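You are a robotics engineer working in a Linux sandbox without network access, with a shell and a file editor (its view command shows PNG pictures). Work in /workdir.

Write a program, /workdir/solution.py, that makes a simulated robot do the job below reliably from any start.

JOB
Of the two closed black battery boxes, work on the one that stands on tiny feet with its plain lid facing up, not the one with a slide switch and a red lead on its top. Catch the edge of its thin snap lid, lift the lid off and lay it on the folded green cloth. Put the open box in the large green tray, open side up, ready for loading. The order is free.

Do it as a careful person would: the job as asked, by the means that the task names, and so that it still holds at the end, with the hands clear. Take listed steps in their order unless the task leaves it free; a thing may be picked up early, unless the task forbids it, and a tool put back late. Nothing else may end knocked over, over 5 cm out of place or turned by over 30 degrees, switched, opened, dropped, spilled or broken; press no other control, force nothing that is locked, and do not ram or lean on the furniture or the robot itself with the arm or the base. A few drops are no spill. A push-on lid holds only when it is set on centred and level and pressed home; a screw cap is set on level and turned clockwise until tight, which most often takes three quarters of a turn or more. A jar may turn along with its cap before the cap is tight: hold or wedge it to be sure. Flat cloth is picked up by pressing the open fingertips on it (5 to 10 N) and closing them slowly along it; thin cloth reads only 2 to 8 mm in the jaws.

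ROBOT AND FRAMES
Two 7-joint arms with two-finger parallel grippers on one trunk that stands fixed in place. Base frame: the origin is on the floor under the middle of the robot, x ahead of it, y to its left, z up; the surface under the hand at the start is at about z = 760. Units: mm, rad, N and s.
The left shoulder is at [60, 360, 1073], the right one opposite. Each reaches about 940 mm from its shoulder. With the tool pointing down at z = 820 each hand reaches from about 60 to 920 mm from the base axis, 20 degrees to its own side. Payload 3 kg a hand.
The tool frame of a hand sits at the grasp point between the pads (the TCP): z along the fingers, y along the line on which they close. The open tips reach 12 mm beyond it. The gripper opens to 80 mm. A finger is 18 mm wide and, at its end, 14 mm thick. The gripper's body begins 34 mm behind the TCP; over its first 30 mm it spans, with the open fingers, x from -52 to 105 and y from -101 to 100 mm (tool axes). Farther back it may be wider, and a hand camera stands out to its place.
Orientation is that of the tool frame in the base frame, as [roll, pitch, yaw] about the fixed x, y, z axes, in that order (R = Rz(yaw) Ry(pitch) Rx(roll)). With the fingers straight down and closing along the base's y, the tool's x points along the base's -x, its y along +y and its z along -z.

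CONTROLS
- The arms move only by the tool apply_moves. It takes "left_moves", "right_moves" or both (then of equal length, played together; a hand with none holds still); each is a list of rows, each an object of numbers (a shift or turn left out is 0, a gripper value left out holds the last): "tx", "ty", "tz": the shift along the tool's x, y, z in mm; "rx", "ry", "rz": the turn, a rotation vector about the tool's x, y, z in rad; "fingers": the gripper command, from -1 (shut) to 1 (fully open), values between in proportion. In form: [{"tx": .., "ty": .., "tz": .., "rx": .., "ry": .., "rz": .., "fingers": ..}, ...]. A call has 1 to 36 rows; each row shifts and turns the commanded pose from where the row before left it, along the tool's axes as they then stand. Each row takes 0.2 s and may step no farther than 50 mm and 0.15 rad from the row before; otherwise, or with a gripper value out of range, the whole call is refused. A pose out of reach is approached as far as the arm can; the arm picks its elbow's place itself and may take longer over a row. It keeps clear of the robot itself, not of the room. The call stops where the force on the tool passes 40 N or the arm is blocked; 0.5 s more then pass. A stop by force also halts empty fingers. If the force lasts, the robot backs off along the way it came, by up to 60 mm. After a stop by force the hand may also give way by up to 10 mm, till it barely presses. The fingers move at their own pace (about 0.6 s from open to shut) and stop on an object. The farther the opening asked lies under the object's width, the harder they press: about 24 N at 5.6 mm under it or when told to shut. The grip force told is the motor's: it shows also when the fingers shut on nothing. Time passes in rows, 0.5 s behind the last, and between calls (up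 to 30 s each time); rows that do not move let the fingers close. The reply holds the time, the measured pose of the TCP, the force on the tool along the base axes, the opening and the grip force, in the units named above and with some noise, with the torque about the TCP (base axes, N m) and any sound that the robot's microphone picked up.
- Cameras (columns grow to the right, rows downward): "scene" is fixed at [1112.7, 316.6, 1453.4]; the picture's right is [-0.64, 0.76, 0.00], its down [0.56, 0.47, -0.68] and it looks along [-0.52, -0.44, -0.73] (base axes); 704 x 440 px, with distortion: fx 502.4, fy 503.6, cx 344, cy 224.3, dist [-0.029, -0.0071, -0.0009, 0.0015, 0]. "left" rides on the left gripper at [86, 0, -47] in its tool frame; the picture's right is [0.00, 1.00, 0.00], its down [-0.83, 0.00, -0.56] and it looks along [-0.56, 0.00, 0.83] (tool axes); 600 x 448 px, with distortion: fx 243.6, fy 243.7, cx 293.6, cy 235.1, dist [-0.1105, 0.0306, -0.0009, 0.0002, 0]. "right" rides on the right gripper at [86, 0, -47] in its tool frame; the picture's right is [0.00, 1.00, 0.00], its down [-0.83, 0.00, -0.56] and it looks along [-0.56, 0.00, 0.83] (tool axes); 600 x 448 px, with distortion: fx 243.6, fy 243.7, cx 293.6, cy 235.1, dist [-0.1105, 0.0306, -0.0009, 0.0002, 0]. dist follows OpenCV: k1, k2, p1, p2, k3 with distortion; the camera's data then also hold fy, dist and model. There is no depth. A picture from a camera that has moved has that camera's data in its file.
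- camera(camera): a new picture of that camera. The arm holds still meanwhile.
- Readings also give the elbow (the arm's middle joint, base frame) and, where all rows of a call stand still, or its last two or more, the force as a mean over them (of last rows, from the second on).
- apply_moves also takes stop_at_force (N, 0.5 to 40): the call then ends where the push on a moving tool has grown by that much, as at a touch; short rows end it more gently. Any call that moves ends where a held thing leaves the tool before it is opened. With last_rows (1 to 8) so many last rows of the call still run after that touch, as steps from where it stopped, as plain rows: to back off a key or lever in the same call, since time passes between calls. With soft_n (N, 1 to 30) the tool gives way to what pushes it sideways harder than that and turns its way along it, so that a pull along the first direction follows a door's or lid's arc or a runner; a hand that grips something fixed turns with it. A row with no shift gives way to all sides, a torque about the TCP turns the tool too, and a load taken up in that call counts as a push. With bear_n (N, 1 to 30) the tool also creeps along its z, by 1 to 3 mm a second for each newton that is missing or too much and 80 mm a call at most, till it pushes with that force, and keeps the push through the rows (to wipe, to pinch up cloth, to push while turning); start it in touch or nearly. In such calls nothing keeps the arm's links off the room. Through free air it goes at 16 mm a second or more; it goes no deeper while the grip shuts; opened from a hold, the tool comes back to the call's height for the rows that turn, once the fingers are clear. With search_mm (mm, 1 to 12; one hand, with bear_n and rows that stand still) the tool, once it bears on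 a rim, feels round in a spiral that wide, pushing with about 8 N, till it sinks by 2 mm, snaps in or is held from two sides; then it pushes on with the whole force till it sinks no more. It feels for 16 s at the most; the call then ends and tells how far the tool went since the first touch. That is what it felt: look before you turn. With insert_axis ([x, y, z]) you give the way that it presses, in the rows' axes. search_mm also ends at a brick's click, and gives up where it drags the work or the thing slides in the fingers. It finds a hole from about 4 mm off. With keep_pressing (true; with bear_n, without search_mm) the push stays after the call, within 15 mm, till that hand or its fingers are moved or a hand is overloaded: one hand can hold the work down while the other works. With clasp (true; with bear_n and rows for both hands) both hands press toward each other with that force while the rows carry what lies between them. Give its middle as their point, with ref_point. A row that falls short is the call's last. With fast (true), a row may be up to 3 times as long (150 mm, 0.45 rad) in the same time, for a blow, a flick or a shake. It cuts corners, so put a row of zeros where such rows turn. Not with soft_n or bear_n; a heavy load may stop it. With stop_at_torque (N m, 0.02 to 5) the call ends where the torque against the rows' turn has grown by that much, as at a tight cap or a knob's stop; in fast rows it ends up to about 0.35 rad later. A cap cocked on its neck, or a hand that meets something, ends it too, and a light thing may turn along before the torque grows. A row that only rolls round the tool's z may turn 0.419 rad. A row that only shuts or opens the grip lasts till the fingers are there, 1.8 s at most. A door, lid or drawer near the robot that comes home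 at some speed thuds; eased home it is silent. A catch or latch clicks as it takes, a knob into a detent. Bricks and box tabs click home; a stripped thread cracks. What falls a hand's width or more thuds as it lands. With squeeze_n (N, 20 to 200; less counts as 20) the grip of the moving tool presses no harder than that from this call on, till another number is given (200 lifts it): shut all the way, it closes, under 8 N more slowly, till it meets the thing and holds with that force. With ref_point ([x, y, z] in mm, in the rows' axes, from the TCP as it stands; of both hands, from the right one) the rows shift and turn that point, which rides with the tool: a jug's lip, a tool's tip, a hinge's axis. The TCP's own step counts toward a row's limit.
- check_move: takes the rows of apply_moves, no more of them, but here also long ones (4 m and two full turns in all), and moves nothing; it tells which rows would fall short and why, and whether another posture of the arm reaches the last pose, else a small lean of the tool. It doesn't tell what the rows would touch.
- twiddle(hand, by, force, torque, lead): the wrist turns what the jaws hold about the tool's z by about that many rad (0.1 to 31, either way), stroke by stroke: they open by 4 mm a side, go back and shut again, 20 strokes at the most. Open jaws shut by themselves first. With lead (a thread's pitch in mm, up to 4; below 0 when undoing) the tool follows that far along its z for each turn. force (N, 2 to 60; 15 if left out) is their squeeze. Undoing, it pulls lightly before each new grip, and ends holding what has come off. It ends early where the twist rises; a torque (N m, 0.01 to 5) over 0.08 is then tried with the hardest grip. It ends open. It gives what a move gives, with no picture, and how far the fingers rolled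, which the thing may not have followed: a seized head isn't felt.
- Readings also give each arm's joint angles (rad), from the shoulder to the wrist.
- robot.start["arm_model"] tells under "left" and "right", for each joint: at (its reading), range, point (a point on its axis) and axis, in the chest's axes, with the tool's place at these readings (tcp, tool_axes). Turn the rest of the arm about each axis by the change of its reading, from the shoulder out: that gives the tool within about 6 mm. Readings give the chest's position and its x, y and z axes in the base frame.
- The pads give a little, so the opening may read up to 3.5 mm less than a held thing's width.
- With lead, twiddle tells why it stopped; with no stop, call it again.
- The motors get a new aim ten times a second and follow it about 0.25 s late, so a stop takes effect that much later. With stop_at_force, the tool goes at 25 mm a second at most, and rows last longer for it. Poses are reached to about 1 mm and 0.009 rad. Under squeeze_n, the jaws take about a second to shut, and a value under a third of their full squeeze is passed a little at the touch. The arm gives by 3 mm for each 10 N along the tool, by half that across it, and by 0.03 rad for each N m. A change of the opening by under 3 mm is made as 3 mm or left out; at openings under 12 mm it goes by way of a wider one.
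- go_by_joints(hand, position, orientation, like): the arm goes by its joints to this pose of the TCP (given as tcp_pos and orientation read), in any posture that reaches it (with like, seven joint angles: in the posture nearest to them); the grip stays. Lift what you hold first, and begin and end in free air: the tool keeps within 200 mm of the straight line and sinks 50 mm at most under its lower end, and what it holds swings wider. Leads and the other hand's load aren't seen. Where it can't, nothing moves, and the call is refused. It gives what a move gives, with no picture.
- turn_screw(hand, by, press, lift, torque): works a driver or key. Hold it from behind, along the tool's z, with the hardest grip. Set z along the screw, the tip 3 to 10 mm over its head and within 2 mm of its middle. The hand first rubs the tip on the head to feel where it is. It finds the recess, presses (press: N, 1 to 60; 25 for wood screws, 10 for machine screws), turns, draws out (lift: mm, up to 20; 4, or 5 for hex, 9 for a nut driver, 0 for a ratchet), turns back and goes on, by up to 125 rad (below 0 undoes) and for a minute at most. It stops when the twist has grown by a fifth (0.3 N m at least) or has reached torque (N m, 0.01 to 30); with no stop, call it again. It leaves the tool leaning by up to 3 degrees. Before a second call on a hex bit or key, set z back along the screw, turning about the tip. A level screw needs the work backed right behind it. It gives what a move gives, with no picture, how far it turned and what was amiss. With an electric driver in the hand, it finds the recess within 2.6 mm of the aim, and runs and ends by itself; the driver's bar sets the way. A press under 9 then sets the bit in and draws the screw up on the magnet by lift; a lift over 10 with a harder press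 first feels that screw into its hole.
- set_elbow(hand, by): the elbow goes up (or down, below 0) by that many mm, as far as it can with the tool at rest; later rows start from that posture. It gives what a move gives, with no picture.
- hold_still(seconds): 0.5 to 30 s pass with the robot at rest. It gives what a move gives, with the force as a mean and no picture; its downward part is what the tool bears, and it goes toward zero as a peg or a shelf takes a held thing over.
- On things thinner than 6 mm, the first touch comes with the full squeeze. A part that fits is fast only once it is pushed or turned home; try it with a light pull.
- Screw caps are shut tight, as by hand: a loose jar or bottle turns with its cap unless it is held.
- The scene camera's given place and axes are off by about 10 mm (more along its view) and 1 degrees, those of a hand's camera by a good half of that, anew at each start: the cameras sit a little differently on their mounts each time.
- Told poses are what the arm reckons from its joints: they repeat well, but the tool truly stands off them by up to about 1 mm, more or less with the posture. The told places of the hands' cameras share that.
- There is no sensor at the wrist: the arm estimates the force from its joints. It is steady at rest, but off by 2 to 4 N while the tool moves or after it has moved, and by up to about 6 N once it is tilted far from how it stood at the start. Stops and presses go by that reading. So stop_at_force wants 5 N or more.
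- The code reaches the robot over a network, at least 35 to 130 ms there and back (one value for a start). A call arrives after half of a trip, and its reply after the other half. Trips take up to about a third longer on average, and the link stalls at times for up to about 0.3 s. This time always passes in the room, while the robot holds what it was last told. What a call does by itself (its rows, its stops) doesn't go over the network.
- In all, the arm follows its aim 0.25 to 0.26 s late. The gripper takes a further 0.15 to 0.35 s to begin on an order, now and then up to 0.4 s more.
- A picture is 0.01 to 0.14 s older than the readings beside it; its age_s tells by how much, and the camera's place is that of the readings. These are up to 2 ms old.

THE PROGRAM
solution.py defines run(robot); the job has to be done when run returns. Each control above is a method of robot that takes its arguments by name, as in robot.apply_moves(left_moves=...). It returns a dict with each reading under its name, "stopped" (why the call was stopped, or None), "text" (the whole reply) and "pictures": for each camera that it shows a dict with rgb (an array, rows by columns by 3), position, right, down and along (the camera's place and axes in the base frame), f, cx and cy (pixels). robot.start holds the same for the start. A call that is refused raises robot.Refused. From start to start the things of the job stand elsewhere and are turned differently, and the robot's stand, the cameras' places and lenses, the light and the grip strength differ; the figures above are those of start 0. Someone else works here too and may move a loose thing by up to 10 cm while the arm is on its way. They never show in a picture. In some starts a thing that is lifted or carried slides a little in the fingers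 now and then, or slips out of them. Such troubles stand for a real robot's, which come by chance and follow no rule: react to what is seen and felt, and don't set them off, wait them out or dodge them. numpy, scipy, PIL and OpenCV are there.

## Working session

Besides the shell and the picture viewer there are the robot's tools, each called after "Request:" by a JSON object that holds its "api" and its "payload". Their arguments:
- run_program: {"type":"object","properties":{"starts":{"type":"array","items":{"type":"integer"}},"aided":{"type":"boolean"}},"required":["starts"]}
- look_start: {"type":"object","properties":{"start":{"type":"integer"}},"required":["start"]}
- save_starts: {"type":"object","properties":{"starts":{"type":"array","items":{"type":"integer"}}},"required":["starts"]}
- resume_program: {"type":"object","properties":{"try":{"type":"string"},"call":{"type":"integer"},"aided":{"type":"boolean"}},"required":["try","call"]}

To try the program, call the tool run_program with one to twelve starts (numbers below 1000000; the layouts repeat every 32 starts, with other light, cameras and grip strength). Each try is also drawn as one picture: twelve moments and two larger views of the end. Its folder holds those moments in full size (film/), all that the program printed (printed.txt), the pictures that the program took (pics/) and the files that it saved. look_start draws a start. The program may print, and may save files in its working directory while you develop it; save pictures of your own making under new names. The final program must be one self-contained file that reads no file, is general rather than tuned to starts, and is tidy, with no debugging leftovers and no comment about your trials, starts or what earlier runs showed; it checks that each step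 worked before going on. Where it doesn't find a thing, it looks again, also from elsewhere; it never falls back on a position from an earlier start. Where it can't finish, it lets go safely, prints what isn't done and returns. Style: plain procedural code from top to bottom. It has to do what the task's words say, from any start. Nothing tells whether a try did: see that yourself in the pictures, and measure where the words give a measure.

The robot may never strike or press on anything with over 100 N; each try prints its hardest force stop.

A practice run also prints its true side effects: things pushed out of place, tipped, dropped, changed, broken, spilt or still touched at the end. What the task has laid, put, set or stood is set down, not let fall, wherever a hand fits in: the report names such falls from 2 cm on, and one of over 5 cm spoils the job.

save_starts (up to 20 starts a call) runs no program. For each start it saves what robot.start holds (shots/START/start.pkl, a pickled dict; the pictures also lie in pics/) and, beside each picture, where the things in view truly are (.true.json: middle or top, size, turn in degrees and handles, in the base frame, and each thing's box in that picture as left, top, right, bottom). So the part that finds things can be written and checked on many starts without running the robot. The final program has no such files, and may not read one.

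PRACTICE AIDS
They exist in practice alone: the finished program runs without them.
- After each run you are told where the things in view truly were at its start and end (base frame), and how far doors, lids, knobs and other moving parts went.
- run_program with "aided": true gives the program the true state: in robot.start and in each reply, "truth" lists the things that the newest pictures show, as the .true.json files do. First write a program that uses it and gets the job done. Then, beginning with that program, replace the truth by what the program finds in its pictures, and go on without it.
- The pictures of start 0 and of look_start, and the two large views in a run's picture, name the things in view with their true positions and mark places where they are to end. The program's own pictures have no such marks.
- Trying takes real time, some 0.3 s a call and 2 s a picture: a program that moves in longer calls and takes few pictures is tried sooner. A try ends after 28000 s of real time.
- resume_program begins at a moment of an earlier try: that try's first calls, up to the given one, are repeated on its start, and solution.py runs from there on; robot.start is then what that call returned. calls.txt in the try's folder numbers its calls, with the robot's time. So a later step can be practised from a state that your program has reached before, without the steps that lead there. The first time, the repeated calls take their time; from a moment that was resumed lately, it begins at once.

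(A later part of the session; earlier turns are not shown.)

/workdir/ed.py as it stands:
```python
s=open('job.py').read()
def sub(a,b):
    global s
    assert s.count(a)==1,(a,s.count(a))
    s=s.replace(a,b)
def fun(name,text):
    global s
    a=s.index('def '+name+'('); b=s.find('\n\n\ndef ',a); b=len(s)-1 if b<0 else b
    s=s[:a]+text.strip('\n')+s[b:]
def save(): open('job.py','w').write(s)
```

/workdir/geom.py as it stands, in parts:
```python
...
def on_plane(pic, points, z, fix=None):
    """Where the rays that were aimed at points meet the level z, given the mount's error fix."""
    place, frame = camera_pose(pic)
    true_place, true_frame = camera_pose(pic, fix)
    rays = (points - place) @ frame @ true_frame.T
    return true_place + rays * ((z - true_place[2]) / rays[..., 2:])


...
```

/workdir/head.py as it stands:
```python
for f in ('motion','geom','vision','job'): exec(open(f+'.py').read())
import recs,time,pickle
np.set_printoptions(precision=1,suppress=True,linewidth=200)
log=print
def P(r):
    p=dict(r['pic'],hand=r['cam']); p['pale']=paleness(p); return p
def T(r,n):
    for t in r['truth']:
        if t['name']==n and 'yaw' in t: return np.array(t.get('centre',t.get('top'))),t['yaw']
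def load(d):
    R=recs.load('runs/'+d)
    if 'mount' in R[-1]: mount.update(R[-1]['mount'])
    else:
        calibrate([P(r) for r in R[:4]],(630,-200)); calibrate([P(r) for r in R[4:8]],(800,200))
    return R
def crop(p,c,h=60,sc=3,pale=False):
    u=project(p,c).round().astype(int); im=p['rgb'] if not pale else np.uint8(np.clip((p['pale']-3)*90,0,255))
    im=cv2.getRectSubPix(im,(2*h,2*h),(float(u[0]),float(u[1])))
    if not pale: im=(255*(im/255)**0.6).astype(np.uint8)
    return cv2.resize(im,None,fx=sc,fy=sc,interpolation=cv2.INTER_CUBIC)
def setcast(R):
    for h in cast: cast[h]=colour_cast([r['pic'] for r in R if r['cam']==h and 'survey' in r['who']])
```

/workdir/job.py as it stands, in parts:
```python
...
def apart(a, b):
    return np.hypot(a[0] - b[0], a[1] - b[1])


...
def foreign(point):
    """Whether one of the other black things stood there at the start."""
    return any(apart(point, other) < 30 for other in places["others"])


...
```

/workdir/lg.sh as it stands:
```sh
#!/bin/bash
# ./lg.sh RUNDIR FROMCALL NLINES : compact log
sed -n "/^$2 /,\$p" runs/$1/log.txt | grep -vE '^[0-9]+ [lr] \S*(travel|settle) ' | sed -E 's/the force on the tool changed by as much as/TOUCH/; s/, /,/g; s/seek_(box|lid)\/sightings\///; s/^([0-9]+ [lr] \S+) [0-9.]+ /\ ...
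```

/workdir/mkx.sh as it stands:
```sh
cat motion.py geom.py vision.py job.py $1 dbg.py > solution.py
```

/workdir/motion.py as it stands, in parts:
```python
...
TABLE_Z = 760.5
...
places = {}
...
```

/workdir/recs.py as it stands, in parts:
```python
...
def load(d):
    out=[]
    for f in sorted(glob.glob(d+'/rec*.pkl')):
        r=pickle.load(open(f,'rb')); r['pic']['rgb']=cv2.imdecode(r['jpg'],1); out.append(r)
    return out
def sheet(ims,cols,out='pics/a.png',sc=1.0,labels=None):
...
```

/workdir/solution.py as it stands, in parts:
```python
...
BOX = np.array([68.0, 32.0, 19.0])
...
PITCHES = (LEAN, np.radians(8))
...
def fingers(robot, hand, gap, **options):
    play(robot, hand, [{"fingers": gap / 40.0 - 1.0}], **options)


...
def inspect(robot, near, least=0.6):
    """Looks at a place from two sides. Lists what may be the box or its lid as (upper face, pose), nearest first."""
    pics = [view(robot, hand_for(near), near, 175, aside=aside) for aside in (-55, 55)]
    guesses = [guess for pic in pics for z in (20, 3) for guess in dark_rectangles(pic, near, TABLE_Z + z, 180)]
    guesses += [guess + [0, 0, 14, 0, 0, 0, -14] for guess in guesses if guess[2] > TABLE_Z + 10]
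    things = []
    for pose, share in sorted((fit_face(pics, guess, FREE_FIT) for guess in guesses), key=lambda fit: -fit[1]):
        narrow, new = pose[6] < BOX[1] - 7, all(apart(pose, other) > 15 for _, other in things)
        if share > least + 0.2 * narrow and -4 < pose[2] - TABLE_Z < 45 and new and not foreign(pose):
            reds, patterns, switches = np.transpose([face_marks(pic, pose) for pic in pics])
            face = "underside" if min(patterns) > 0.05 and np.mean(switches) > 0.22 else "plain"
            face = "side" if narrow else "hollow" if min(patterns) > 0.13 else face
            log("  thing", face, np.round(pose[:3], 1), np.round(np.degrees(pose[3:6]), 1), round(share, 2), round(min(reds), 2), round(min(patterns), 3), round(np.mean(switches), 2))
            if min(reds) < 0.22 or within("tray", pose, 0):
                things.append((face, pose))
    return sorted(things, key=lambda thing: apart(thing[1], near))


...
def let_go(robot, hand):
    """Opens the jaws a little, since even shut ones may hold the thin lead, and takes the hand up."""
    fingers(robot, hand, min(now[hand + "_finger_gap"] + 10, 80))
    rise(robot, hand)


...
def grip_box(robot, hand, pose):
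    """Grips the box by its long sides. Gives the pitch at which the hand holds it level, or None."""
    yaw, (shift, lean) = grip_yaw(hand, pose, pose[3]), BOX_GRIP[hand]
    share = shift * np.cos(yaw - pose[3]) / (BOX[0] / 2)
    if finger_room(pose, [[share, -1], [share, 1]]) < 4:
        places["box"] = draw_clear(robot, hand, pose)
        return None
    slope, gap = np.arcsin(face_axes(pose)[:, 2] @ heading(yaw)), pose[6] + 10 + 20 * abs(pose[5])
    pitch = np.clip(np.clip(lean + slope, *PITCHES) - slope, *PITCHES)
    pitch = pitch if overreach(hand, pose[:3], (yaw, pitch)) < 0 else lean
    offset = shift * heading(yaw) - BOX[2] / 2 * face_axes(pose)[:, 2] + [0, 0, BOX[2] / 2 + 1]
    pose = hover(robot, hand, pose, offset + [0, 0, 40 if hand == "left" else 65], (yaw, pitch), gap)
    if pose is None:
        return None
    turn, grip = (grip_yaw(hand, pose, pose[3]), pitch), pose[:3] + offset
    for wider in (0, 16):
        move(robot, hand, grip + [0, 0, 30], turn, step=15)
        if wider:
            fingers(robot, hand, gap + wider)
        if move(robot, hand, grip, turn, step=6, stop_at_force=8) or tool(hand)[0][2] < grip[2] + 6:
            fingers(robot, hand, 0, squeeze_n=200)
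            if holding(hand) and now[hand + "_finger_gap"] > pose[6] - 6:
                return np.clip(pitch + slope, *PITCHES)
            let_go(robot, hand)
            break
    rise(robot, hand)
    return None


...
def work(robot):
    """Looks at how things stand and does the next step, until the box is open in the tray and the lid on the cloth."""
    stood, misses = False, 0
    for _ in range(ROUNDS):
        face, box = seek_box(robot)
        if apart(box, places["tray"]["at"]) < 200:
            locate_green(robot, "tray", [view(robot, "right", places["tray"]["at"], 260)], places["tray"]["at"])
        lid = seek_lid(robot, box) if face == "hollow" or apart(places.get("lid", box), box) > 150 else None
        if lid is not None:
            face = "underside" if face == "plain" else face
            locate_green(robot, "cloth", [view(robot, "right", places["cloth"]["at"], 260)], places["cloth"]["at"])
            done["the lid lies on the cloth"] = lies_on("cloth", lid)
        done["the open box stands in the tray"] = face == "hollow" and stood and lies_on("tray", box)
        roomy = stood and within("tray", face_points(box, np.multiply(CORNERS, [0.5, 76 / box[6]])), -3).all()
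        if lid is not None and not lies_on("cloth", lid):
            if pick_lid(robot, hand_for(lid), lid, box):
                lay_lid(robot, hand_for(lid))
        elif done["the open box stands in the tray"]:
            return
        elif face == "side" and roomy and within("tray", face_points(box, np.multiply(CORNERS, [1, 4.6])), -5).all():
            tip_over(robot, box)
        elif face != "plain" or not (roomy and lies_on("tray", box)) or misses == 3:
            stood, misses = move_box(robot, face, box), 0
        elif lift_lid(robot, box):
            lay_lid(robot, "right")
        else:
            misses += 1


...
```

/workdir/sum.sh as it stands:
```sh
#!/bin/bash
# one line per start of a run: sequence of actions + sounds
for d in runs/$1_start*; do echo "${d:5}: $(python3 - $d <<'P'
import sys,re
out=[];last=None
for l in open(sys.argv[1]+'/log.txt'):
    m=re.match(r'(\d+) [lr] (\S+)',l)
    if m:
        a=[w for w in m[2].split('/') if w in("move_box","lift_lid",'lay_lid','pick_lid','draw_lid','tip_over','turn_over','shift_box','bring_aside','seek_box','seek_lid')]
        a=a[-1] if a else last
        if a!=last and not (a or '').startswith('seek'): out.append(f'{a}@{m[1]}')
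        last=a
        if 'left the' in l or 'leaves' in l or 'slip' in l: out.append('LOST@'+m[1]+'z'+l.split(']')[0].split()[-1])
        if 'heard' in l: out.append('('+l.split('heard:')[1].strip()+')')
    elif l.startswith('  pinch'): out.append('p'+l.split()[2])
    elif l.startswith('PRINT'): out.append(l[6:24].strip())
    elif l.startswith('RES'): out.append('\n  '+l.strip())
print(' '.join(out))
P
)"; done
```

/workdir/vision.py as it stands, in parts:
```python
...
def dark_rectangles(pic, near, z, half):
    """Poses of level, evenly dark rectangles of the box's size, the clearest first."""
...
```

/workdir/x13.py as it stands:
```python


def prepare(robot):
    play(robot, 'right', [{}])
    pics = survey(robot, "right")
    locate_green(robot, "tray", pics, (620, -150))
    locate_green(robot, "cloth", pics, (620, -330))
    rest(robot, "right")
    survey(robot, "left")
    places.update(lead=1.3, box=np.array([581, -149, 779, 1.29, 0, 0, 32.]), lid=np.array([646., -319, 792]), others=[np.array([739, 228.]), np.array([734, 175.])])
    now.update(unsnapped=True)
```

```bash
cd /workdir && ./sum.sh 065; ./lg.sh 065_start127 20 110 | grep -vE "lower|/rise|rest "
```

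```text
065_start127: pick_lid@42 lay_lid@47 move_box@63 move_box@75 move_box@107 move_box@121 Stopped: the batte Done: the lid lies NOT done: the open
21 r inspect (box[763,-188,776],71,90) (lid[631,-289,781],-16,0)
 thing plain [ 630.3 -288.5 780.6] [74.1 0.7 -3.3] 1.0 0.02 0.032 0.12
25 r seek_box/sightings (box[763,-188,776],71,90) (lid[631,-289,781],-16,0)
27 r inspect (box[763,-188,776],71,90) (lid[631,-289,781],-16,0)
 thing plain [ 630.7 -288.7 780.4] [74.5 0.1 -5.7] 1.0 0.02 0.042 0.29
31 r seek_box/sightings (box[763,-188,776],71,90) (lid[631,-289,781],-16,0)
33 r inspect (box[763,-188,776],71,90) (lid[631,-289,781],-16,0)
 thing side [ 763.7 -185.6 789.1] [ 2.8 -0.9 -8.8] 0.84 0.06 0.048 0.13
37 r inspect (box[763,-188,776],71,90) (lid[631,-289,781],-16,0)
 thing plain [ 630.8 -289. 780.4] [74.6 -0.9 -1.5] 1.0 0.03 0.039 0.14
41 r view (box[763,-188,776],71,90) (lid[631,-289,781],-16,0)
 plan -1.2 [ 630.8 -289. 780.4] 255 32
45 r pick_lid/fingers [630.7,-289.1,792.5] [3.138,-0.002,-1.838] [0.6,-0.4,2.0] g 32.2 18.0 
 picked 0.1 32.2
46 r pick_lid [630.8,-289.3,815.8] [-3.138,0.004,-1.836] [-1.8,-1.6,1.5] g 32.2 18.1 
47 r lay_lid/carry [637.5,-321.3,815.2] [-3.138,0.004,-1.838] [1.8,-1.6,1.5] g 32.2 18.4 
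48 r lay_lid/carry (box[763,-188,776],71,90) (lid[638,-322,805],-16,0)
51 r lay_lid/set_down/let_go/fingers [637.4,-321.0,792.8] [-3.138,0.004,-1.836] [0.8,-0.4,-1.2] g 42.1 0.0 
54 r inspect (box[763,-188,776],71,90) (lid[638,-321,781],-15,0)
 thing side [ 763.8 -185.7 788.6] [ 2.6 -1.1 -8.7] 0.88 0.04 0.046 0.09
58 r inspect (box[763,-188,776],71,90) (lid[638,-321,781],-15,0)
 thing plain [ 637.7 -320.6 780.2] [74.3 0. -5.6] 1.0 0.03 0.045 0.31
62 r view (box[763,-188,776],71,90) (lid[638,-321,781],-15,0)
64 r move_box/grip_box/hover (box[763,-188,776],71,90)
 hover [ 764.5 -187. 788.7] [ 1.2 -1.1 -8.7] 0.53
66 r inspect (box[763,-188,776],71,90) (lid[638,-321,781],-15,0)
 thing side [ 763.9 -185.7 788.9] [ 2.8 -0.9 -8.4] 0.85 0.06 0.052 0.1
70 r inspect (box[763,-188,776],71,90) (lid[638,-321,781],-15,0)
 thing plain [ 637.8 -320.7 780.1] [74.5 -0.3 -5.5] 1.0 0.03 0.046 0.24
74 r view (box[763,-188,776],71,90) (lid[638,-321,781],-15,0)
76 r move_box/grip_box/hover (box[763,-188,776],71,90)
 hover [ 764.3 -187.1 788.9] [ 0.8 -0.9 -8.4] 0.45
77 r move_box/grip_box [784.7,-186.3,820.4] [-3.139,0.002,-3.091] [0.2,0.1,2.7] g 31.0 0.0 
78 r move_box/grip_box [784.2,-186.6,789.6] [3.135,-0.002,-3.091] [-0.7,-1.1,3.2] g 31.0 0.0 
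79 r move_box/grip_box/fingers [784.2,-186.6,789.6] [3.135,-0.002,-3.091] [-0.8,-1.3,3.1] g 14.6 30.6 
80 r move_box/hoist (box[763,-188,777],72,89)
81 r move_box/hoist [784.1,-186.9,824.1] [3.14,-0.016,-3.091] [0.4,0.2,1.3] g 14.6 30.9 
82 r move_box/hoist (box[763,-188,812],161,90)
 width 68 False
83 r move_box/hoist [778.5,-76.5,824.9] [-3.135,-0.012,-3.093] [2.0,-0.3,0.7] g 14.6 30.7 
84 r move_box/hoist (box[757,-78,812],-160,90)
 width 68 False
85 r move_box/hoist [779.1,-76.9,930.4] [3.14,-0.012,-3.093] [1.9,0.0,-0.5] g 14.6 30.8 
86 r move_box/hoist (box[758,-78,918],140,90)
 width 68 False
87 r move_box/stand_in_tray/carry [564.9,-35.6,931.0] [3.136,-0.012,-1.834] [2.1,-0.6,0.5] g 14.4 31.6 
88 r move_box/stand_in_tray/carry (box[560,-55,917],119,86)
89 r move_box/stand_in_tray [564.8,-35.1,836.1] [-3.14,-0.02,-1.834] [1.8,-0.7,0.6] g 14.4 30.8 
90 r move_box/stand_in_tray [585.6,-117.2,802.2] [-3.14,-0.02,-1.834] [0.7,-0.7,1.1] g 14.4 31.3 
93 r move_box/set_down/let_go/fingers [586.0,-116.7,797.2] [-3.136,-0.017,-1.831] [-0.2,-0.9,-0.2] g 24.3 0.0 
96 r inspect (box[579,-133,781],-23,107) (lid[638,-321,781],-15,0)
 thing plain [ 577.6 -133.2 783.2] [65.5 3.5 36.6] 0.62 0.03 0.019 0.36
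100 r view (box[579,-133,781],-23,107)
102 r inspect (box[579,-133,781],-23,107) (lid[638,-321,781],-15,0)
 thing plain [ 637.7 -320.7 780.9] [74.6 -0.3 -5. ] 0.99 0.03 0.044 0.25
106 r view (box[579,-133,781],-23,107) (lid[638,-321,781],-15,0)
108 r move_box/grip_box/hover (box[579,-133,781],-23,107) (lid[638,-321,781],-15,0)
 hover [ 577.9 -131.8 783.2] [66. 3.5 36.6] 0.42
110 r inspect (box[579,-133,781],-23,107) (lid[638,-321,781],-15,0)
 thing plain [ 578.2 -133. 782.3] [65.8 1.9 36.1] 0.64 0.03 0.021 0.37
114 r view (box[579,-133,781],-23,107)
116 r inspect (box[579,-133,781],-23,107) (lid[638,-321,781],-15,0)
 thing plain [ 637.6 -320.6 780.3] [74.4 -0.4 -5. ] 1.0 0.03 0.047 0.26
120 r view (box[579,-133,781],-23,107) (lid[638,-321,781],-15,0)
122 r move_box/grip_box/hover (box[579,-133,781],-23,107) (lid[638,-321,781],-15,0)
 hover [ 578.4 -130.2 782.3] [66. 1.9 36.1] 0.44
123 r move_box/grip_box [581.2,-113.3,814.2] [-3.136,-0.004,-1.992] [0.0,-0.7,1.0] g 54.4 0.1 
124 r move_box/grip_box [580.6,-112.3,785.7] [3.14,0.003,-1.993] [1.3,-0.2,2.2] g 54.4 0.2 
125 r move_box/grip_box/fingers [580.5,-112.4,785.7] [3.14,0.003,-1.993] [1.5,-0.2,2.3] g 5.4 30.6 
126 r move_box/grip_box/let_go/fingers [580.6,-112.4,785.8] [3.14,0.003,-1.993] [1.6,0.0,2.7] g 15.4 0.0 
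129 r inspect (box[590,-179,872],159,86) (lid[638,-321,781],-15,0)
133 r seek_box/sightings (box[568,-124,957],159,86) (lid[638,-321,781],-15,0)
135 r inspect (box[650,-373,872],159,86) (lid[638,-321,781],-15,0)
 thing underside [ 637.5 -320.6 780.7] [74.5 -0.3 -4.9] 0.88 0.03 0.101 0.29
139 r inspect (box[655,-149,872],148,86) (lid[638,-321,781],-15,0)
143 r inspect (box[704,-139,871],167,89)
147 r inspect (box[624,-149,872],166,89) (lid[638,-321,781],-15,0)
151 r seek_box/sightings (box[699,-122,956],167,89)
153 r inspect (box[759,-108,872],166,89)
157 r inspect (box[754,-93,871],166,89)
161 r inspect (box[761,-117,871],130,81)
165 r seek_box/sightings (box[629,-272,956],142,84) (lid[638,-321,781],-15,0)
167 r inspect (box[716,-270,871],145,85) (lid[638,-321,781],-15,0)
 thing plain [ 638.1 -320.1 780.5] [74.8 -0.6 0.3] 0.98 0.03 0.049 0.11
171 r inspect (box[768,-232,871],151,86) (lid[638,-321,781],-15,0)
175 r inspect (box[765,-264,872],153,87) (lid[638,-321,781],-15,0)
179 r seek_box/sightings (box[630,28,957],159,88)
182 l inspect (box[479,-491,996],162,88)
187 r inspect (box[699,13,872],169,89)
191 r seek_box/sightings (box[470,-123,957],171,89) (lid[638,-321,781],-15,0)
193 r inspect (box[556,-116,871],172,90) (lid[638,-321,781],-15,0)
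197 r inspect (box[534,-120,872],171,89) (lid[638,-321,781],-15,0)
201 r inspect (box[606,-75,871],170,89) (lid[638,-321,781],-15,0)
205 r inspect (box[604,-107,872],173,90) (lid[638,-321,781],-15,0)
209 r inspect (box[591,-179,872],171,90) (lid[638,-321,781],-15,0)
PRINT Stopped: the battery box was not found
212 l set_down/let_go/fingers [540.4,330.1,1000.5] [-3.138,-0.435,-0.072] [0.8,-0.6,-0.8] g 20.0 0.0 
214 r set_down/let_go/fingers [610.4,-78.1,874.4] [3.138,-0.175,-3.14] [1.2,-1.8,1.7] g 25.4 0.1 
```

```bash
cd /workdir && grep -E "^(88|96|98|108|122|129|133) PIC" runs/065_start127/log.txt | cut -c1-30; ./lg.sh 065_start127 90 5;  python3 - <<'E'
import recs
R=recs.load('runs/065_start127')
import numpy as np
ims=[];L=[]
for r in R:
    if r['call'] in (88,96,98,108,122,129): ims.append((255*(r['pic']['rgb']/255)**0.6).astype(np.uint8)[40:420,100:500]); L.append(str(r['call']))
recs.sheet(ims,3,labels=L)
E
```

```text
88 PIC 36 r move_box/stand_in_
96 PIC 37 r seek_box/sightings
98 PIC 38 r seek_box/sightings
108 PIC 43 r move_box/grip_box
122 PIC 50 r move_box/grip_box
129 PIC 51 r seek_box/sighting
133 PIC 53 r seek_box/sighting
90 r move_box/stand_in_tray [585.6,-117.2,802.2] [-3.14,-0.02,-1.834] [0.7,-0.7,1.1] g 14.4 31.3 
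91 r move_box/set_down/lower [585.8,-117.1,804.1] [3.141,-0.02,-1.834] [0.6,-1.4,1.4] g 14.4 31.0 
92 r move_box/set_down/lower [586.0,-116.6,797.3] [-3.136,-0.017,-1.831] [-0.2,-0.9,0.1] g 14.4 30.7 TOUCH 
93 r move_box/set_down/let_go/fingers [586.0,-116.7,797.2] [-3.136,-0.017,-1.831] [-0.2,-0.9,-0.2] g 24.3 0.0 
94 r move_box/set_down/let_go/rise [586.1,-117.5,835.5] [-3.136,-0.018,-1.829] [1.0,0.3,0.9] g 24.3 0.2 
```

View /workdir/pics/a.png

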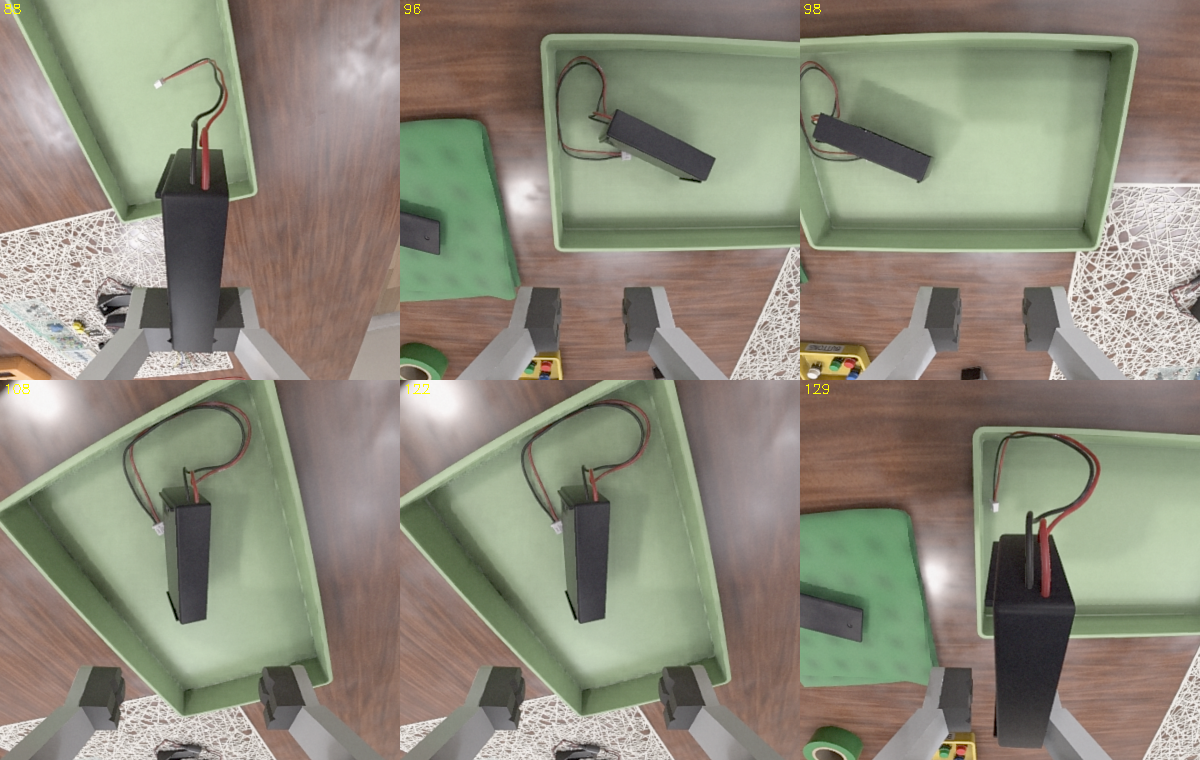

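```bash
cd /workdir && cat > t_side.py <<'E'
exec(open('head.py').read())
def fits(d,c,show=6):
    R=load(d); setcast(R) if any('survey' in r['who'] for r in R) else None
    rs=[r for r in R if r['call'] in (c,c+2)]; pics=[P(r) for r in rs]; near=rs[0]['places']['box']; print(d,c,[ (t['centre'],t['yaw'],t['tilt']) for t in rs[0]['truth'] if t['name']=='footed battery box'])
    guesses = [guess for pic in pics for z in (20, 3) for guess in dark_rectangles(pic, near, TABLE_Z + z, 180)]
    guesses += [guess + [0, 0, 14, 0, 0, 0, -14] for guess in guesses if guess[2] > TABLE_Z + 10]
    for pose,share in sorted((fit_face(pics, guess, FREE_FIT) for guess in guesses), key=lambda fit: -fit[1]):
        if apart(pose,near)<60: print('  ',pose[:3],np.degrees(pose[3:6]),round(pose[6],1),round(share,2))
fits('065_start127',96); fits('065_start127',110); fits('065_start127',54); fits('058_start20',164);fits('058_start20',147)
E
python3 t_side.py
```

```text
065_start127 96 [([579.0, -133.0, 781.0], -23.0, 107)]
   [ 573.9 -129.9  793.4] [67.2 -1.2  6.2] 18.0 0.66
   [ 577.6 -133.2  783.2] [65.5  3.5 36.6] 32.0 0.62
   [ 578.  -132.9  782.5] [65.6  2.2 35.9] 32.0 0.56
   [ 573.8 -132.6  784. ] [81.7  5.8 15.7] 32.0 0.2
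   [ 576.9 -133.1  772.1] [ 86.7 -12.2  15.9] 32.0 0.2
   [ 573.4 -132.1  797.3] [81.2  0.  -1.7] 18.0 0.18
065_start127 110 [([579.0, -133.0, 781.0], -23.0, 107)]
   [ 573.4 -130.2  794.2] [66.7 -0.7  5.7] 18.0 0.73
   [ 573.4 -131.1  793.6] [68.5 -3.8  7.5] 18.0 0.66
   [ 578.2 -133.   782.3] [65.8  1.9 36.1] 32.0 0.64
   [ 578.3 -132.9  781.9] [65.6  1.7 35.9] 32.0 0.63
   [ 579.8 -133.3  764.4] [82.5  3.8 20.9] 32.0 0.23
   [ 575.3 -133.7  780. ] [80.7 -1.7 23.4] 32.0 0.22
065_start127 54 [([763.0, -188.0, 776.0], 71.0, 90)]
   [ 763.8 -185.7  788.6] [ 2.6 -1.1 -8.7] 18.0 0.88
   [ 763.8 -185.6  788.6] [ 2.7 -1.  -8.6] 18.0 0.88
   [ 764.3 -188.5  775. ] [ 3.3  0.  18.1] 32.0 0.6
   [ 764.3 -188.5  774.9] [ 3.3  0.1 18.1] 32.0 0.6
   [ 764.9 -186.   782. ] [  8.7 -13.4  20.5] 32.0 0.55
   [ 763.3 -188.9  773.7] [180.4  -7.2 -16.9] 32.0 0.51
058_start20 164 [([722.0, -211.0, 778.0], -142.0, 90)]
   [ 652.8 -261.2  762.7] [177.5  -1.9   1.1] 32.0 1.0
   [ 652.8 -261.2  762.6] [177.6  -1.8   1. ] 32.0 1.0
   [ 652.8 -261.2  762.7] [177.5  -1.8   1.1] 32.0 1.0
   [ 652.8 -261.2  762.6] [-2.4  1.7 -1.1] 32.0 1.0
   [ 653.  -256.5  779.9] [177.8  -0.4  -2.2] 18.0 0.48
   [ 650.  -257.5  788.9] [180.6 -23.5  -3.1] 18.0 0.43
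058_start20 147 [([731.0, -206.0, 780.0], 63.0, 105)]
   [ 652.6 -259.8  762.1] [176.7  -1.8   0.8] 32.0 1.0
   [ 652.6 -259.8  762. ] [176.7  -1.6   0.9] 32.0 1.0
   [ 652.6 -259.8  762.1] [176.6  -1.7   0.9] 32.0 1.0
   [ 652.6 -259.8  762. ] [176.7  -1.6   0.9] 32.0 1.0
   [ 652.8 -255.3  779.3] [176.9  -0.5  -1.7] 18.0 0.49
   [ 652.8 -257.3  795.3] [176.4   2.7  -0.4] 18.0 0.25
```

```bash
cd /workdir && nproc && cat > t_side2.py <<'E'
exec(open('head.py').read())
import glob,multiprocessing as mp
cv2.setNumThreads(1)
def job(d):
    out=[]
    try: R=load(d)
    except Exception as e: return out
    if any('survey' in r['who'] and r['cam']=='left' for r in R): setcast(R)
    I=[r for r in R if r['who'].endswith('inspect')]
    for a,b in zip(I[::2],I[1::2]):
        if b['call']-a['call']>4 or 'others' not in a['places']: continue
        places.update(a['places']); pics=[P(a),P(b)]
        near=np.mean([on_plane(p,np.array(p['position'])+100*np.array(p['along'])-18*np.array(p['down']),TABLE_Z) for p in pics],0)
        guesses = [guess for pic in pics for z in (20, 3) for guess in dark_rectangles(pic, near, TABLE_Z + z, 180)]
        guesses += [guess + [0, 0, 14, 0, 0, 0, -14] for guess in guesses if guess[2] > TABLE_Z + 10]
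        got=[]
        for pose,share in sorted((fit_face(pics, guess, FREE_FIT) for guess in guesses), key=lambda fit: -fit[1]):
            if share>0.55 and -4<pose[2]-TABLE_Z<45 and all(apart(pose,o)>15 for o in got) and not foreign(pose):
                got.append(pose)
                if pose[6]<25: out.append(f"{d} {a['call']} {pose[:3]} {np.degrees(pose[3:6])} {share:.2f} {[(t['centre'],t['tilt']) for t in a['truth'] if t['name']=='footed battery box' and 'tilt' in t]}")
    return out
ds=[d[5:] for p in ('053','054','057','058','059','065') for d in sorted(glob.glob(f'runs/{p}_*'))]
with mp.Pool(4) as p:
    for o in p.imap(job,ds):
        for l in o: print(l)
E
time python3 t_side2.py
```

```text
2
053_start108 154 [560.2 -91.8 787.3] [-5.9 -0.4  5.8] 0.62 [([569.0, -140.0, 771.0], 0)]
054_start108 39 [ 576.9 -105.5  786.2] [170.3  -0.1 -11.5] 0.62 [([571.0, -155.0, 771.0], 180)]
054_start108 75 [ 674.9 -160.   787.4] [108.7 -15.1 -14.3] 0.73 [([675.0, -159.0, 771.0], 0)]
057_start114 44 [539.7 -37.9 788. ] [165.6   0.5  -7.3] 0.66 [([550.0, -92.0, 771.0], 0)]
057_start114 69 [540.1 -36.7 786.4] [165.7  -0.3 -10.8] 0.64 [([549.0, -91.0, 771.0], 0)]
057_start122 44 [644.3 -60.5 787.6] [163.9   1.   -4.2] 0.63 [([652.0, -119.0, 771.0], 0)]
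057_start124 141 [ 670.2 -276.2  790.4] [ 26.4 -23.6   6.8] 0.78 [([669.0, -268.0, 783.0], 26)]
057_start124 157 [ 783.3 -213.4  787.8] [65.  -1.8 10.7] 0.59 [([780.0, -211.0, 779.0], 90)]
057_start124 170 [1027.8  508.1  786.3] [92.5 -3.2 17.2] 0.80 [([498.0, 29.0, 774.0], 26)]
057_start124 170 [985.  512.4 795. ] [92.5 -8.3 -4.6] 0.62 [([498.0, 29.0, 774.0], 26)]
057_start124 191 [1024.6  513.   791. ] [91.5 -2.4 23.6] 0.72 [([643.0, -501.0, 797.0], 90)]
057_start124 197 [1021.4  512.6  796.3] [ 96.2 -10.   20.1] 0.72 [([643.0, -501.0, 797.0], 90)]
057_start124 197 [983.7 511.9 798. ] [ 94.7 -13.3  -7.3] 0.61 [([643.0, -501.0, 797.0], 90)]
057_start124 209 [1021.5  512.3  798.1] [ 95.4 -11.2  24.2] 0.70 [([643.0, -501.0, 797.0], 90)]
057_start124 209 [985.  511.5 799. ] [ 93.1 -14.3  -4.4] 0.60 [([643.0, -501.0, 797.0], 90)]
057_start124 209 [933.1 651.1 772.3] [ 86.6 -17.  -10.3] 0.57 [([643.0, -501.0, 797.0], 90)]
057_start124 215 [1021.1  508.5  796.3] [83.3 11.  19.6] 0.72 [([643.0, -501.0, 797.0], 90)]
057_start124 215 [983.6 511.8 797.7] [ 94.6 -13.2  -7.9] 0.60 [([643.0, -501.0, 797.0], 90)]
057_start124 230 [1026.8  512.6  785.8] [88.5  6.2 21.5] 0.74 [([643.0, -501.0, 797.0], 90)]
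057_start124 236 [1023.7  512.9  792.2] [92.5 -4.2 18.9] 0.70 [([643.0, -501.0, 797.0], 90)]
057_start124 251 [1022.5  508.4  795.8] [85.8 10.3 24.6] 0.68 [([643.0, -501.0, 797.0], 90)]
057_start124 251 [985.  511.  800.1] [ 93.4 -17.7  -3.6] 0.58 [([643.0, -501.0, 797.0], 90)]
057_start124 257 [1021.   508.3  796.5] [82.5 11.7 18.7] 0.66 [([643.0, -501.0, 797.0], 90)]
057_start124 257 [983.4 511.8 798.6] [ 94.8 -13.7  -7. ] 0.59 [([643.0, -501.0, 797.0], 90)]
057_start124 272 [1022.5  508.1  795.9] [85.8 10.5 24.8] 0.68 [([643.0, -501.0, 797.0], 90)]
057_start124 278 [1027.7  508.3  785.8] [93.4 -5.2 17.5] 0.81 [([643.0, -501.0, 797.0], 90)]
057_start124 278 [983.5 511.7 798.6] [ 94.5 -13.6  -6.9] 0.61 [([643.0, -501.0, 797.0], 90)]
057_start124 293 [1026.6  512.5  785.6] [88.5  5.9 21.7] 0.76 [([643.0, -501.0, 797.0], 90)]
057_start124 299 [1021.7  508.5  795.8] [82.8 11.3 18.6] 0.68 [([643.0, -501.0, 797.0], 90)]
057_start124 314 [1022.   512.5  796.8] [ 95.2 -10.4  23.9] 0.70 [([643.0, -501.0, 797.0], 90)]
057_start124 314 [985.1 511.6 798.5] [ 93.1 -14.1  -4.2] 0.64 [([643.0, -501.0, 797.0], 90)]
057_start124 320 [1021.1  508.6  796.6] [83.2 11.3 20.2] 0.72 [([643.0, -501.0, 797.0], 90)]
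057_start124 320 [983.7 511.8 798.1] [ 94.6 -13.5  -6.8] 0.65 [([643.0, -501.0, 797.0], 90)]
057_start124 324 [1022.2  508.4  796.4] [85.3 11.3 24.7] 0.68 [([643.0, -501.0, 797.0], 90)]
057_start124 324 [984.8 511.2 800. ] [ 93.6 -16.9  -3.5] 0.56 [([643.0, -501.0, 797.0], 90)]
057_start124 332 [1026.5  509.3  787.8] [93.3 -5.6 20.6] 0.81 [([643.0, -501.0, 797.0], 90)]
057_start124 347 [1027.   508.3  785.4] [92.8 -6.1 21.1] 0.80 [([643.0, -501.0, 797.0], 90)]
057_start124 353 [1021.4  508.6  796.4] [82.6 11.8 18.9] 0.70 [([643.0, -501.0, 797.0], 90)]
057_start124 353 [983.9 511.9 797.9] [ 94.2 -13.2  -7.1] 0.59 [([643.0, -501.0, 797.0], 90)]
057_start124 361 [1022.2  508.4  796.8] [85.9 11.6 25.7] 0.70 [([643.0, -501.0, 797.0], 90)]
057_start124 361 [985.  511.1 800.2] [ 93.1 -16.9  -3.5] 0.58 [([643.0, -501.0, 797.0], 90)]
057_start124 365 [1026.6  509.1  787.7] [93.3 -5.3 20.3] 0.81 [([643.0, -501.0, 797.0], 90)]
057_start124 402 [1027.6  508.1  786.2] [92.6 -3.5 17.3] 0.80 [([643.0, -501.0, 797.0], 90)]
057_start124 402 [984.8 512.5 795.3] [92.8 -8.5 -4.9] 0.63 [([643.0, -501.0, 797.0], 90)]
057_start124 406 [1021.4  512.9  797.1] [94.5 -8.9 22.3] 0.73 [([643.0, -501.0, 797.0], 90)]
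057_start124 406 [984.3 512.2 798.1] [ 93. -12.  -5.] 0.66 [([643.0, -501.0, 797.0], 90)]
057_start124 424 [1022.8  508.3  795.4] [85.9 10.3 24.8] 0.69 [([643.0, -501.0, 797.0], 90)]
057_start124 439 [1022.4  508.6  796. ] [85.4 11.5 24.8] 0.68 [([643.0, -501.0, 797.0], 90)]
057_start124 439 [985.1 511.1 798.8] [ 93.3 -16.4  -4. ] 0.60 [([643.0, -501.0, 797.0], 90)]
057_start124 439 [932.9 651.6 770.8] [ 86.7 -17.2  -8.6] 0.57 [([643.0, -501.0, 797.0], 90)]
057_start124 445 [1021.8  508.3  795.4] [83.5 10.3 19.2] 0.72 [([643.0, -501.0, 797.0], 90)]
057_start124 460 [1026.9  508.2  786. ] [92.7 -5.5 21.1] 0.78 [([643.0, -501.0, 797.0], 90)]
057_start124 460 [985.  511.6 798.9] [ 92.9 -14.6  -3.4] 0.62 [([643.0, -501.0, 797.0], 90)]
057_start124 466 [1021.5  508.5  796. ] [82.8 11.3 19.1] 0.70 [([643.0, -501.0, 797.0], 90)]
057_start124 481 [1026.9  508.2  785.8] [92.6 -5.4 20.8] 0.78 [([643.0, -501.0, 797.0], 90)]
057_start124 481 [985.2 511.6 798.2] [ 93.1 -14.1  -3.5] 0.61 [([643.0, -501.0, 797.0], 90)]
057_start124 487 [1027.6  512.5  785.7] [86.5  6.3 17.7] 0.80 [([643.0, -501.0, 797.0], 90)]
057_start124 487 [983.3 511.9 799.1] [ 94.6 -14.1  -6.3] 0.59 [([643.0, -501.0, 797.0], 90)]
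057_start124 502 [1023.9  512.8  792.7] [92.1 -4.4 23.9] 0.70 [([643.0, -501.0, 797.0], 90)]
057_start124 508 [1027.6  512.4  785.8] [86.5  6.5 17.3] 0.80 [([643.0, -501.0, 797.0], 90)]
057_start124 523 [1024.7  513.1  791.2] [91.4 -2.5 23.5] 0.72 [([643.0, -501.0, 797.0], 90)]
057_start124 529 [1027.7  508.5  785.6] [93.7 -5.4 17.7] 0.80 [([643.0, -501.0, 797.0], 90)]
057_start124 544 [1022.7  508.2  795.3] [85.8 10.2 24.4] 0.69 [([643.0, -501.0, 797.0], 90)]
057_start124 550 [1028.   508.4  785.5] [93.5 -5.1 17.4] 0.80 [([643.0, -501.0, 797.0], 90)]
057_start124 565 [1024.9  513.1  790.2] [91.2 -1.6 23. ] 0.72 [([643.0, -501.0, 797.0], 90)]
057_start124 571 [1021.6  512.7  795.9] [95.5 -9.2 19.4] 0.70 [([643.0, -501.0, 797.0], 90)]
057_start124 586 [1022.5  508.3  795.9] [85.5 10.8 24.5] 0.66 [([643.0, -501.0, 797.0], 90)]
057_start124 592 [1025.6  507.8  789.3] [90.1  0.3 18.9] 0.73 [([643.0, -501.0, 797.0], 90)]
057_start124 592 [983.7 511.8 798. ] [ 94.7 -13.4  -7. ] 0.63 [([643.0, -501.0, 797.0], 90)]
057_start124 600 [1022.5  508.6  795.7] [85.3 11.2 23.7] 0.66 [([643.0, -501.0, 797.0], 90)]
057_start124 604 [1024.6  507.5  791. ] [87.4  5.1 21.3] 0.75 [([643.0, -501.0, 797.0], 90)]
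057_start124 636 [1027.6  508.3  786.4] [92.7 -3.5 17.5] 0.80 [([643.0, -501.0, 797.0], 90)]
057_start124 636 [984.6 512.7 795.6] [92.9 -8.6 -5.7] 0.67 [([643.0, -501.0, 797.0], 90)]
057_start124 640 [1022.   513.   795.9] [94.9 -9.  22.4] 0.73 [([643.0, -501.0, 797.0], 90)]
057_start124 640 [984.8 512.2 796.7] [ 93.1 -11.5  -4.4] 0.64 [([643.0, -501.0, 797.0], 90)]
057_start124 655 [1023.1  512.8  794.1] [93.2 -6.4 24.1] 0.68 [([643.0, -501.0, 797.0], 90)]
057_start124 661 [1027.9  508.4  785.7] [93.5 -5.3 17.6] 0.80 [([643.0, -501.0, 797.0], 90)]
057_start124 676 [1026.9  508.3  786. ] [92.7 -5.4 20.5] 0.78 [([643.0, -501.0, 797.0], 90)]
057_start124 676 [985.  511.6 798.4] [ 93.2 -14.3  -3.8] 0.59 [([643.0, -501.0, 797.0], 90)]
057_start124 676 [932.8 651.6 771.5] [ 86.1 -16.9 -10.7] 0.58 [([643.0, -501.0, 797.0], 90)]
057_start124 682 [1027.5  508.3  786.1] [93.7 -5.5 18. ] 0.80 [([643.0, -501.0, 797.0], 90)]
057_start124 682 [983.3 511.8 799. ] [ 94.9 -13.9  -7. ] 0.64 [([643.0, -501.0, 797.0], 90)]
057_start124 697 [1024.3  512.9  792.2] [92.2 -4.3 23.5] 0.70 [([643.0, -501.0, 797.0], 90)]
057_start124 703 [1027.9  508.5  785.5] [93.5 -5.2 17.7] 0.80 [([643.0, -501.0, 797.0], 90)]
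058_start12 108 [561.5 -91.4 786.7] [-5.3  0.7 10.9] 0.56 [([577.0, -146.0, 771.0], 0)]
058_start20 83 [ 620.6 -162.   795.8] [  9.7   0.7 -41.3] 0.67 [([652.0, -212.0, 771.0], 0)]
058_start20 164 [ 720.9 -212.7  788.5] [145.    0.6 -28. ] 0.72 [([722.0, -211.0, 778.0], 90)]
058_start20 170 [ 719.6 -214.   792.1] [144.5  -0.1  -7.9] 0.66 [([722.0, -211.0, 778.0], 90)]
058_start20 316 [ 707.5 -189.5  787. ] [ 96.6 -11.9 -20.7] 0.78 [([709.0, -190.0, 771.0], 0)]
065_start127 33 [ 763.7 -185.6  789.1] [ 2.8 -0.8 -8.8] 0.85 [([763.0, -188.0, 776.0], 90)]
065_start127 54 [ 763.8 -185.7  788.7] [ 2.7 -1.1 -8.6] 0.88 [([763.0, -188.0, 776.0], 90)]
065_start127 66 [ 763.9 -185.7  788.9] [ 2.9 -0.9 -8.1] 0.86 [([763.0, -188.0, 776.0], 90)]
065_start127 96 [ 573.9 -129.9  793.4] [67.3 -1.3  6.4] 0.67 [([579.0, -133.0, 781.0], 107)]
065_start127 110 [ 573.4 -130.2  794.3] [66.8 -0.8  5.7] 0.73 [([579.0, -133.0, 781.0], 107)]
real	7m51.877s
user	13m47.421s
sys	0m2.418s
```

```bash
cd /workdir && cat > /tmp/e.py <<'E'
exec(open('ed.py').read())
sub('''    things = []
    for pose, share in sorted((fit_face(pics, guess, FREE_FIT) for guess in guesses), key=lambda fit: -fit[1]):
        narrow, new = pose[6] < BOX[1] - 7, all(apart(pose, other) > 15 for _, other in things)
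        if share > least + 0.2 * narrow and -4 < pose[2] - TABLE_Z < 45 and new and not foreign(pose):
''','''    fits, things = sorted((fit_face(pics, guess, FREE_FIT) for guess in guesses), key=lambda fit: -fit[1]), []
    rolled = [pose for pose, share in fits if share > least and pose[6] > BOX[1] - 7 and abs(pose[5]) > 0.5]
    for pose, share in fits:
        narrow, new = pose[6] < BOX[1] - 7, all(apart(pose, other) > 15 for _, other in things)
        doubtful = narrow and all(apart(pose, other) > 15 for other in rolled)
        if share > least + 0.2 * doubtful and -4 < pose[2] - TABLE_Z < 45 and new and not foreign(pose):
''')
sub('''                return np.clip(pitch + slope, *PITCHES)
            let_go(robot, hand)
''','''                return np.clip(pitch + slope, *PITCHES)
            fingers(robot, hand, gap + wider)
''')
save()
E
python3 /tmp/e.py; cat >> x13.py <<'E'
    places.update(box=np.array([581, -130, 779, 1.29, 0, 0, 32.]))
E
bash mkx.sh x13.py;  sed -i 's/stood, misses = False, 0/stood, misses = True, 0/' solution.py; sed -n 210,214p runs/065_start127/calls.txt; wc -l runs/065_start127/calls.txt
```

```text
210 318.2 s apply_moves
211 319.2 s apply_moves
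212 320.8 s apply_moves
213 323.9 s apply_moves
214 324.0 s camera
333 runs/065_start127/calls.txt
```

Request:
{"api": "resume_program", "payload": {"try": "065_start127", "call": 212, "aided": true}}

```text
start 127: the program ran to its end; ended at 382 s after 35 calls; force stops 0; side effects: none; picture: runs/066_start127/film.png
truly, at the start (base frame, mm): footed battery box middle [814.0, 173.0, 770.0], turned -94.0 degrees; folded cleaning cloth middle [646.0, -319.0, 770.0], turned 94.0 degrees; kit tray top [583.0, -90.0, 763.0], turned -90.0 degrees; kit tray middle [583.0, -90.0, 775.0], turned -90.0 degrees; red button cap middle [823.0, -223.0, 773.0], slid to -0.0 (shut 0.0, open 0.0); green button cap middle [831.0, -243.0, 773.0], slid to -0.0 (shut 0.0, open 0.0); propeller middle [508.0, -516.0, 804.0], turned to 0.0 degrees (shut 0.0, open 360.0); buttons tray middle [840.0, -250.0, 767.0], turned -90.0 degrees; blue button cap middle [853.0, -228.0, 773.0], slid to -0.0 (shut 0.0, open 0.0); barrel plug middle [700.0, 153.0, 766.0], turned 107.0 degrees; motor module middle [500.0, -510.0, 780.0], turned -90.0 degrees; white button cap middle [848.0, -275.0, 773.0], slid to -0.0 (shut 0.0, open 0.0); pliers middle [642.0, 808.0, 768.0], turned -85.0 degrees; worn grey nine volt battery middle [871.0, -80.0, 768.0], turned -76.0 degrees; lamp module middle [600.0, -510.0, 775.0], turned -90.0 degrees; black holder lead middle [744.0, 144.0, 764.0]
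truly, at the end (base frame, mm): footed battery box middle [559.0, -61.0, 771.0], turned 171.0 degrees; folded cleaning cloth middle [646.0, -319.0, 770.0], turned 93.0 degrees; kit tray top [583.0, -91.0, 763.0], turned -90.0 degrees; propeller middle [508.0, -516.0, 804.0], turned to 0.0 degrees (shut 0.0, open 360.0); motor module middle [500.0, -510.0, 780.0], turned -90.0 degrees; lamp module middle [600.0, -510.0, 775.0], turned -90.0 degrees; red jumper pin middle [652.0, 327.0, 763.0], turned 162.0 degrees; red jumper pin middle [666.0, 301.0, 763.0], turned -80.0 degrees; red jumper wire middle [665.0, 362.0, 762.0]; red jumper pin middle [650.0, 422.0, 763.0], turned 106.0 degrees; black jumper pin middle [680.0, 360.0, 763.0], turned -73.0 degrees; red jumper wire middle [679.0, 364.0, 762.0]; black jumper wire middle [670.0, 403.0, 762.0]; orange jumper pin middle [687.0, 356.0, 763.0], turned -91.0 degrees; alkaline battery middle [698.0, 303.0, 768.0], turned 3.0 degrees; alkaline battery middle [698.0, 289.0, 768.0], turned 3.0 degrees
truly, parts that move: red button cap slides from 0 (shut) to 0 (open) mm: -0 at the start, -0 to -0 on the way, -0 at the end; green button cap slides from 0 (shut) to 0 (open) mm: -0 at the start, -0 to -0 on the way, -0 at the end; propeller turns from 0 (shut) to 360 (open) degrees: 0 at the start, 0 to 0 on the way, 0 at the end; blue button cap slides from 0 (shut) to 0 (open) mm: -0 at the start, -0 to -0 on the way, -0 at the end; white button cap slides from 0 (shut) to 0 (open) mm: -0 at the start, -0 to -0 on the way, -0 at the end; footed battery box switch slides from -3 (shut) to 0 (open) mm: -3 at the start, -3 to -3 on the way, -3 at the end; yellow button cap slides from 0 (shut) to 0 (open) mm: -0 at the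 start, -0 to -0 on the way, -0 at the end
Done: the lid lies on the cloth
Done: the open box stands in the tray
```

```bash
cd /workdir && ./sum.sh 066; ./lg.sh 066_start127 18 80 | grep -E "thing|PIC|flank|tip_over|inspect" | cut -c1-130 | head -40
```

```text
066_start127: Done: the lid lies Done: the open box
19 l inspect/travel/rest [539.3,330.1,998.4] [3.136,-0.442,-0.061] [0.6,-1.6,-0.5] g 9.9 0.1 
21 r inspect (box[559,-61,771],171,0) (lid[638,-321,781],-15,0)
 thing hollow [559.6 -60.7 778. ] [81.1 -1.6 0.5] 0.9 0.07 0.231 0.56
27 r inspect (box[559,-61,771],171,0) (lid[638,-321,781],-15,0)
 thing plain [ 637.4 -320.8 780.2] [74.6 -1. -3.7] 1.0 0.03 0.042 0.37
```

```bash
cd /workdir && cat x7.py | head -60; grep -n "truth" aided.py | head
```

```text
def tr(robot):
    look(robot,'right')
    t=[t for t in now['truth'] if t['name']=='footed battery box'][0]
    return np.array([*t['centre'],t['yaw'],t['tilt']],float)
def release(robot,m):
    if m=='A': fingers(robot,'right',42)
    if m=='B': fingers(robot,'right',35); fingers(robot,'right',42)
    if m=='C': play(robot,'right',[{"fingers":g/40-1} for g in (28,29,30,31,32,33,34,35,36)]); fingers(robot,'right',42)
def work(robot):
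    now["unsnapped"]=False
    hand='right'; touch=794.0; k=2
    b=tr(robot)
    for i in range(80):
        m='CBA'[k%3]
        popped=now['unsnapped']
        release(robot,m)
        c=tr(robot)
        log('RES',m,'pop' if popped else 'no ',round(np.hypot(*(c-b)[:2])),'b',b,'c',c)
        k+=not popped
        if c[4]>30: break
        yaw=grip_yaw(hand,c,np.radians(c[3]+90)); turn=(yaw,0)
        if popped or apart(c,tool(hand)[0])>3:
            for j in range(4):
                move(robot,hand,[*tool(hand)[0][:2],touch+9],step=5)
                touch=feel_top(robot,hand,np.array([c[0],c[1],781.]),turn) or touch
                if now['unsnapped']: play(robot,hand,[{}]*8,bear_n=15); play(robot,hand,[{}]*8,bear_n=4); touch=tool(hand)[0][2]
                move(robot,hand,[c[0],c[1],touch+6],turn)
                if not now['unsnapped']: break
                fingers(robot,hand,80)
                t2=(yaw+(np.pi/2)*(1 if np.cos(yaw+np.pi/2-0.5)>0 else -1),0)
                move(robot,hand,[c[0],c[1],touch+6],t2); move(robot,hand,[c[0],c[1],touch-5],t2,step=3)
                fingers(robot,hand,0); fingers(robot,hand,80); move(robot,hand,[c[0],c[1],touch+6],t2)
                move(robot,hand,[c[0],c[1],touch+6],turn); move(robot,hand,[c[0],c[1],touch-5],turn,step=3)
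                fingers(robot,hand,0); fingers(robot,hand,45); c=tr(robot)
            if now['unsnapped']: break
            fingers(robot,hand,42)
        d=(2.5,2.9,3.3,1.5)[i%4]
        settle(robot,hand,np.array([c[0],c[1],touch-d]),turn)
        z=tool(hand)[0][2]
        fingers(robot,hand,0,squeeze_n=200)
        b=tr(robot)
        log('PIN',round(touch,1),round(touch-z,2),now['right_finger_gap'],now['unsnapped'],round(np.hypot(*(c-b)[:2])),int(b[4]))
        if now['right_finger_gap']<28 or not within('tray',b,-35): break
def rest(robot,hand): pass
5:    for t in r['truth']:
```

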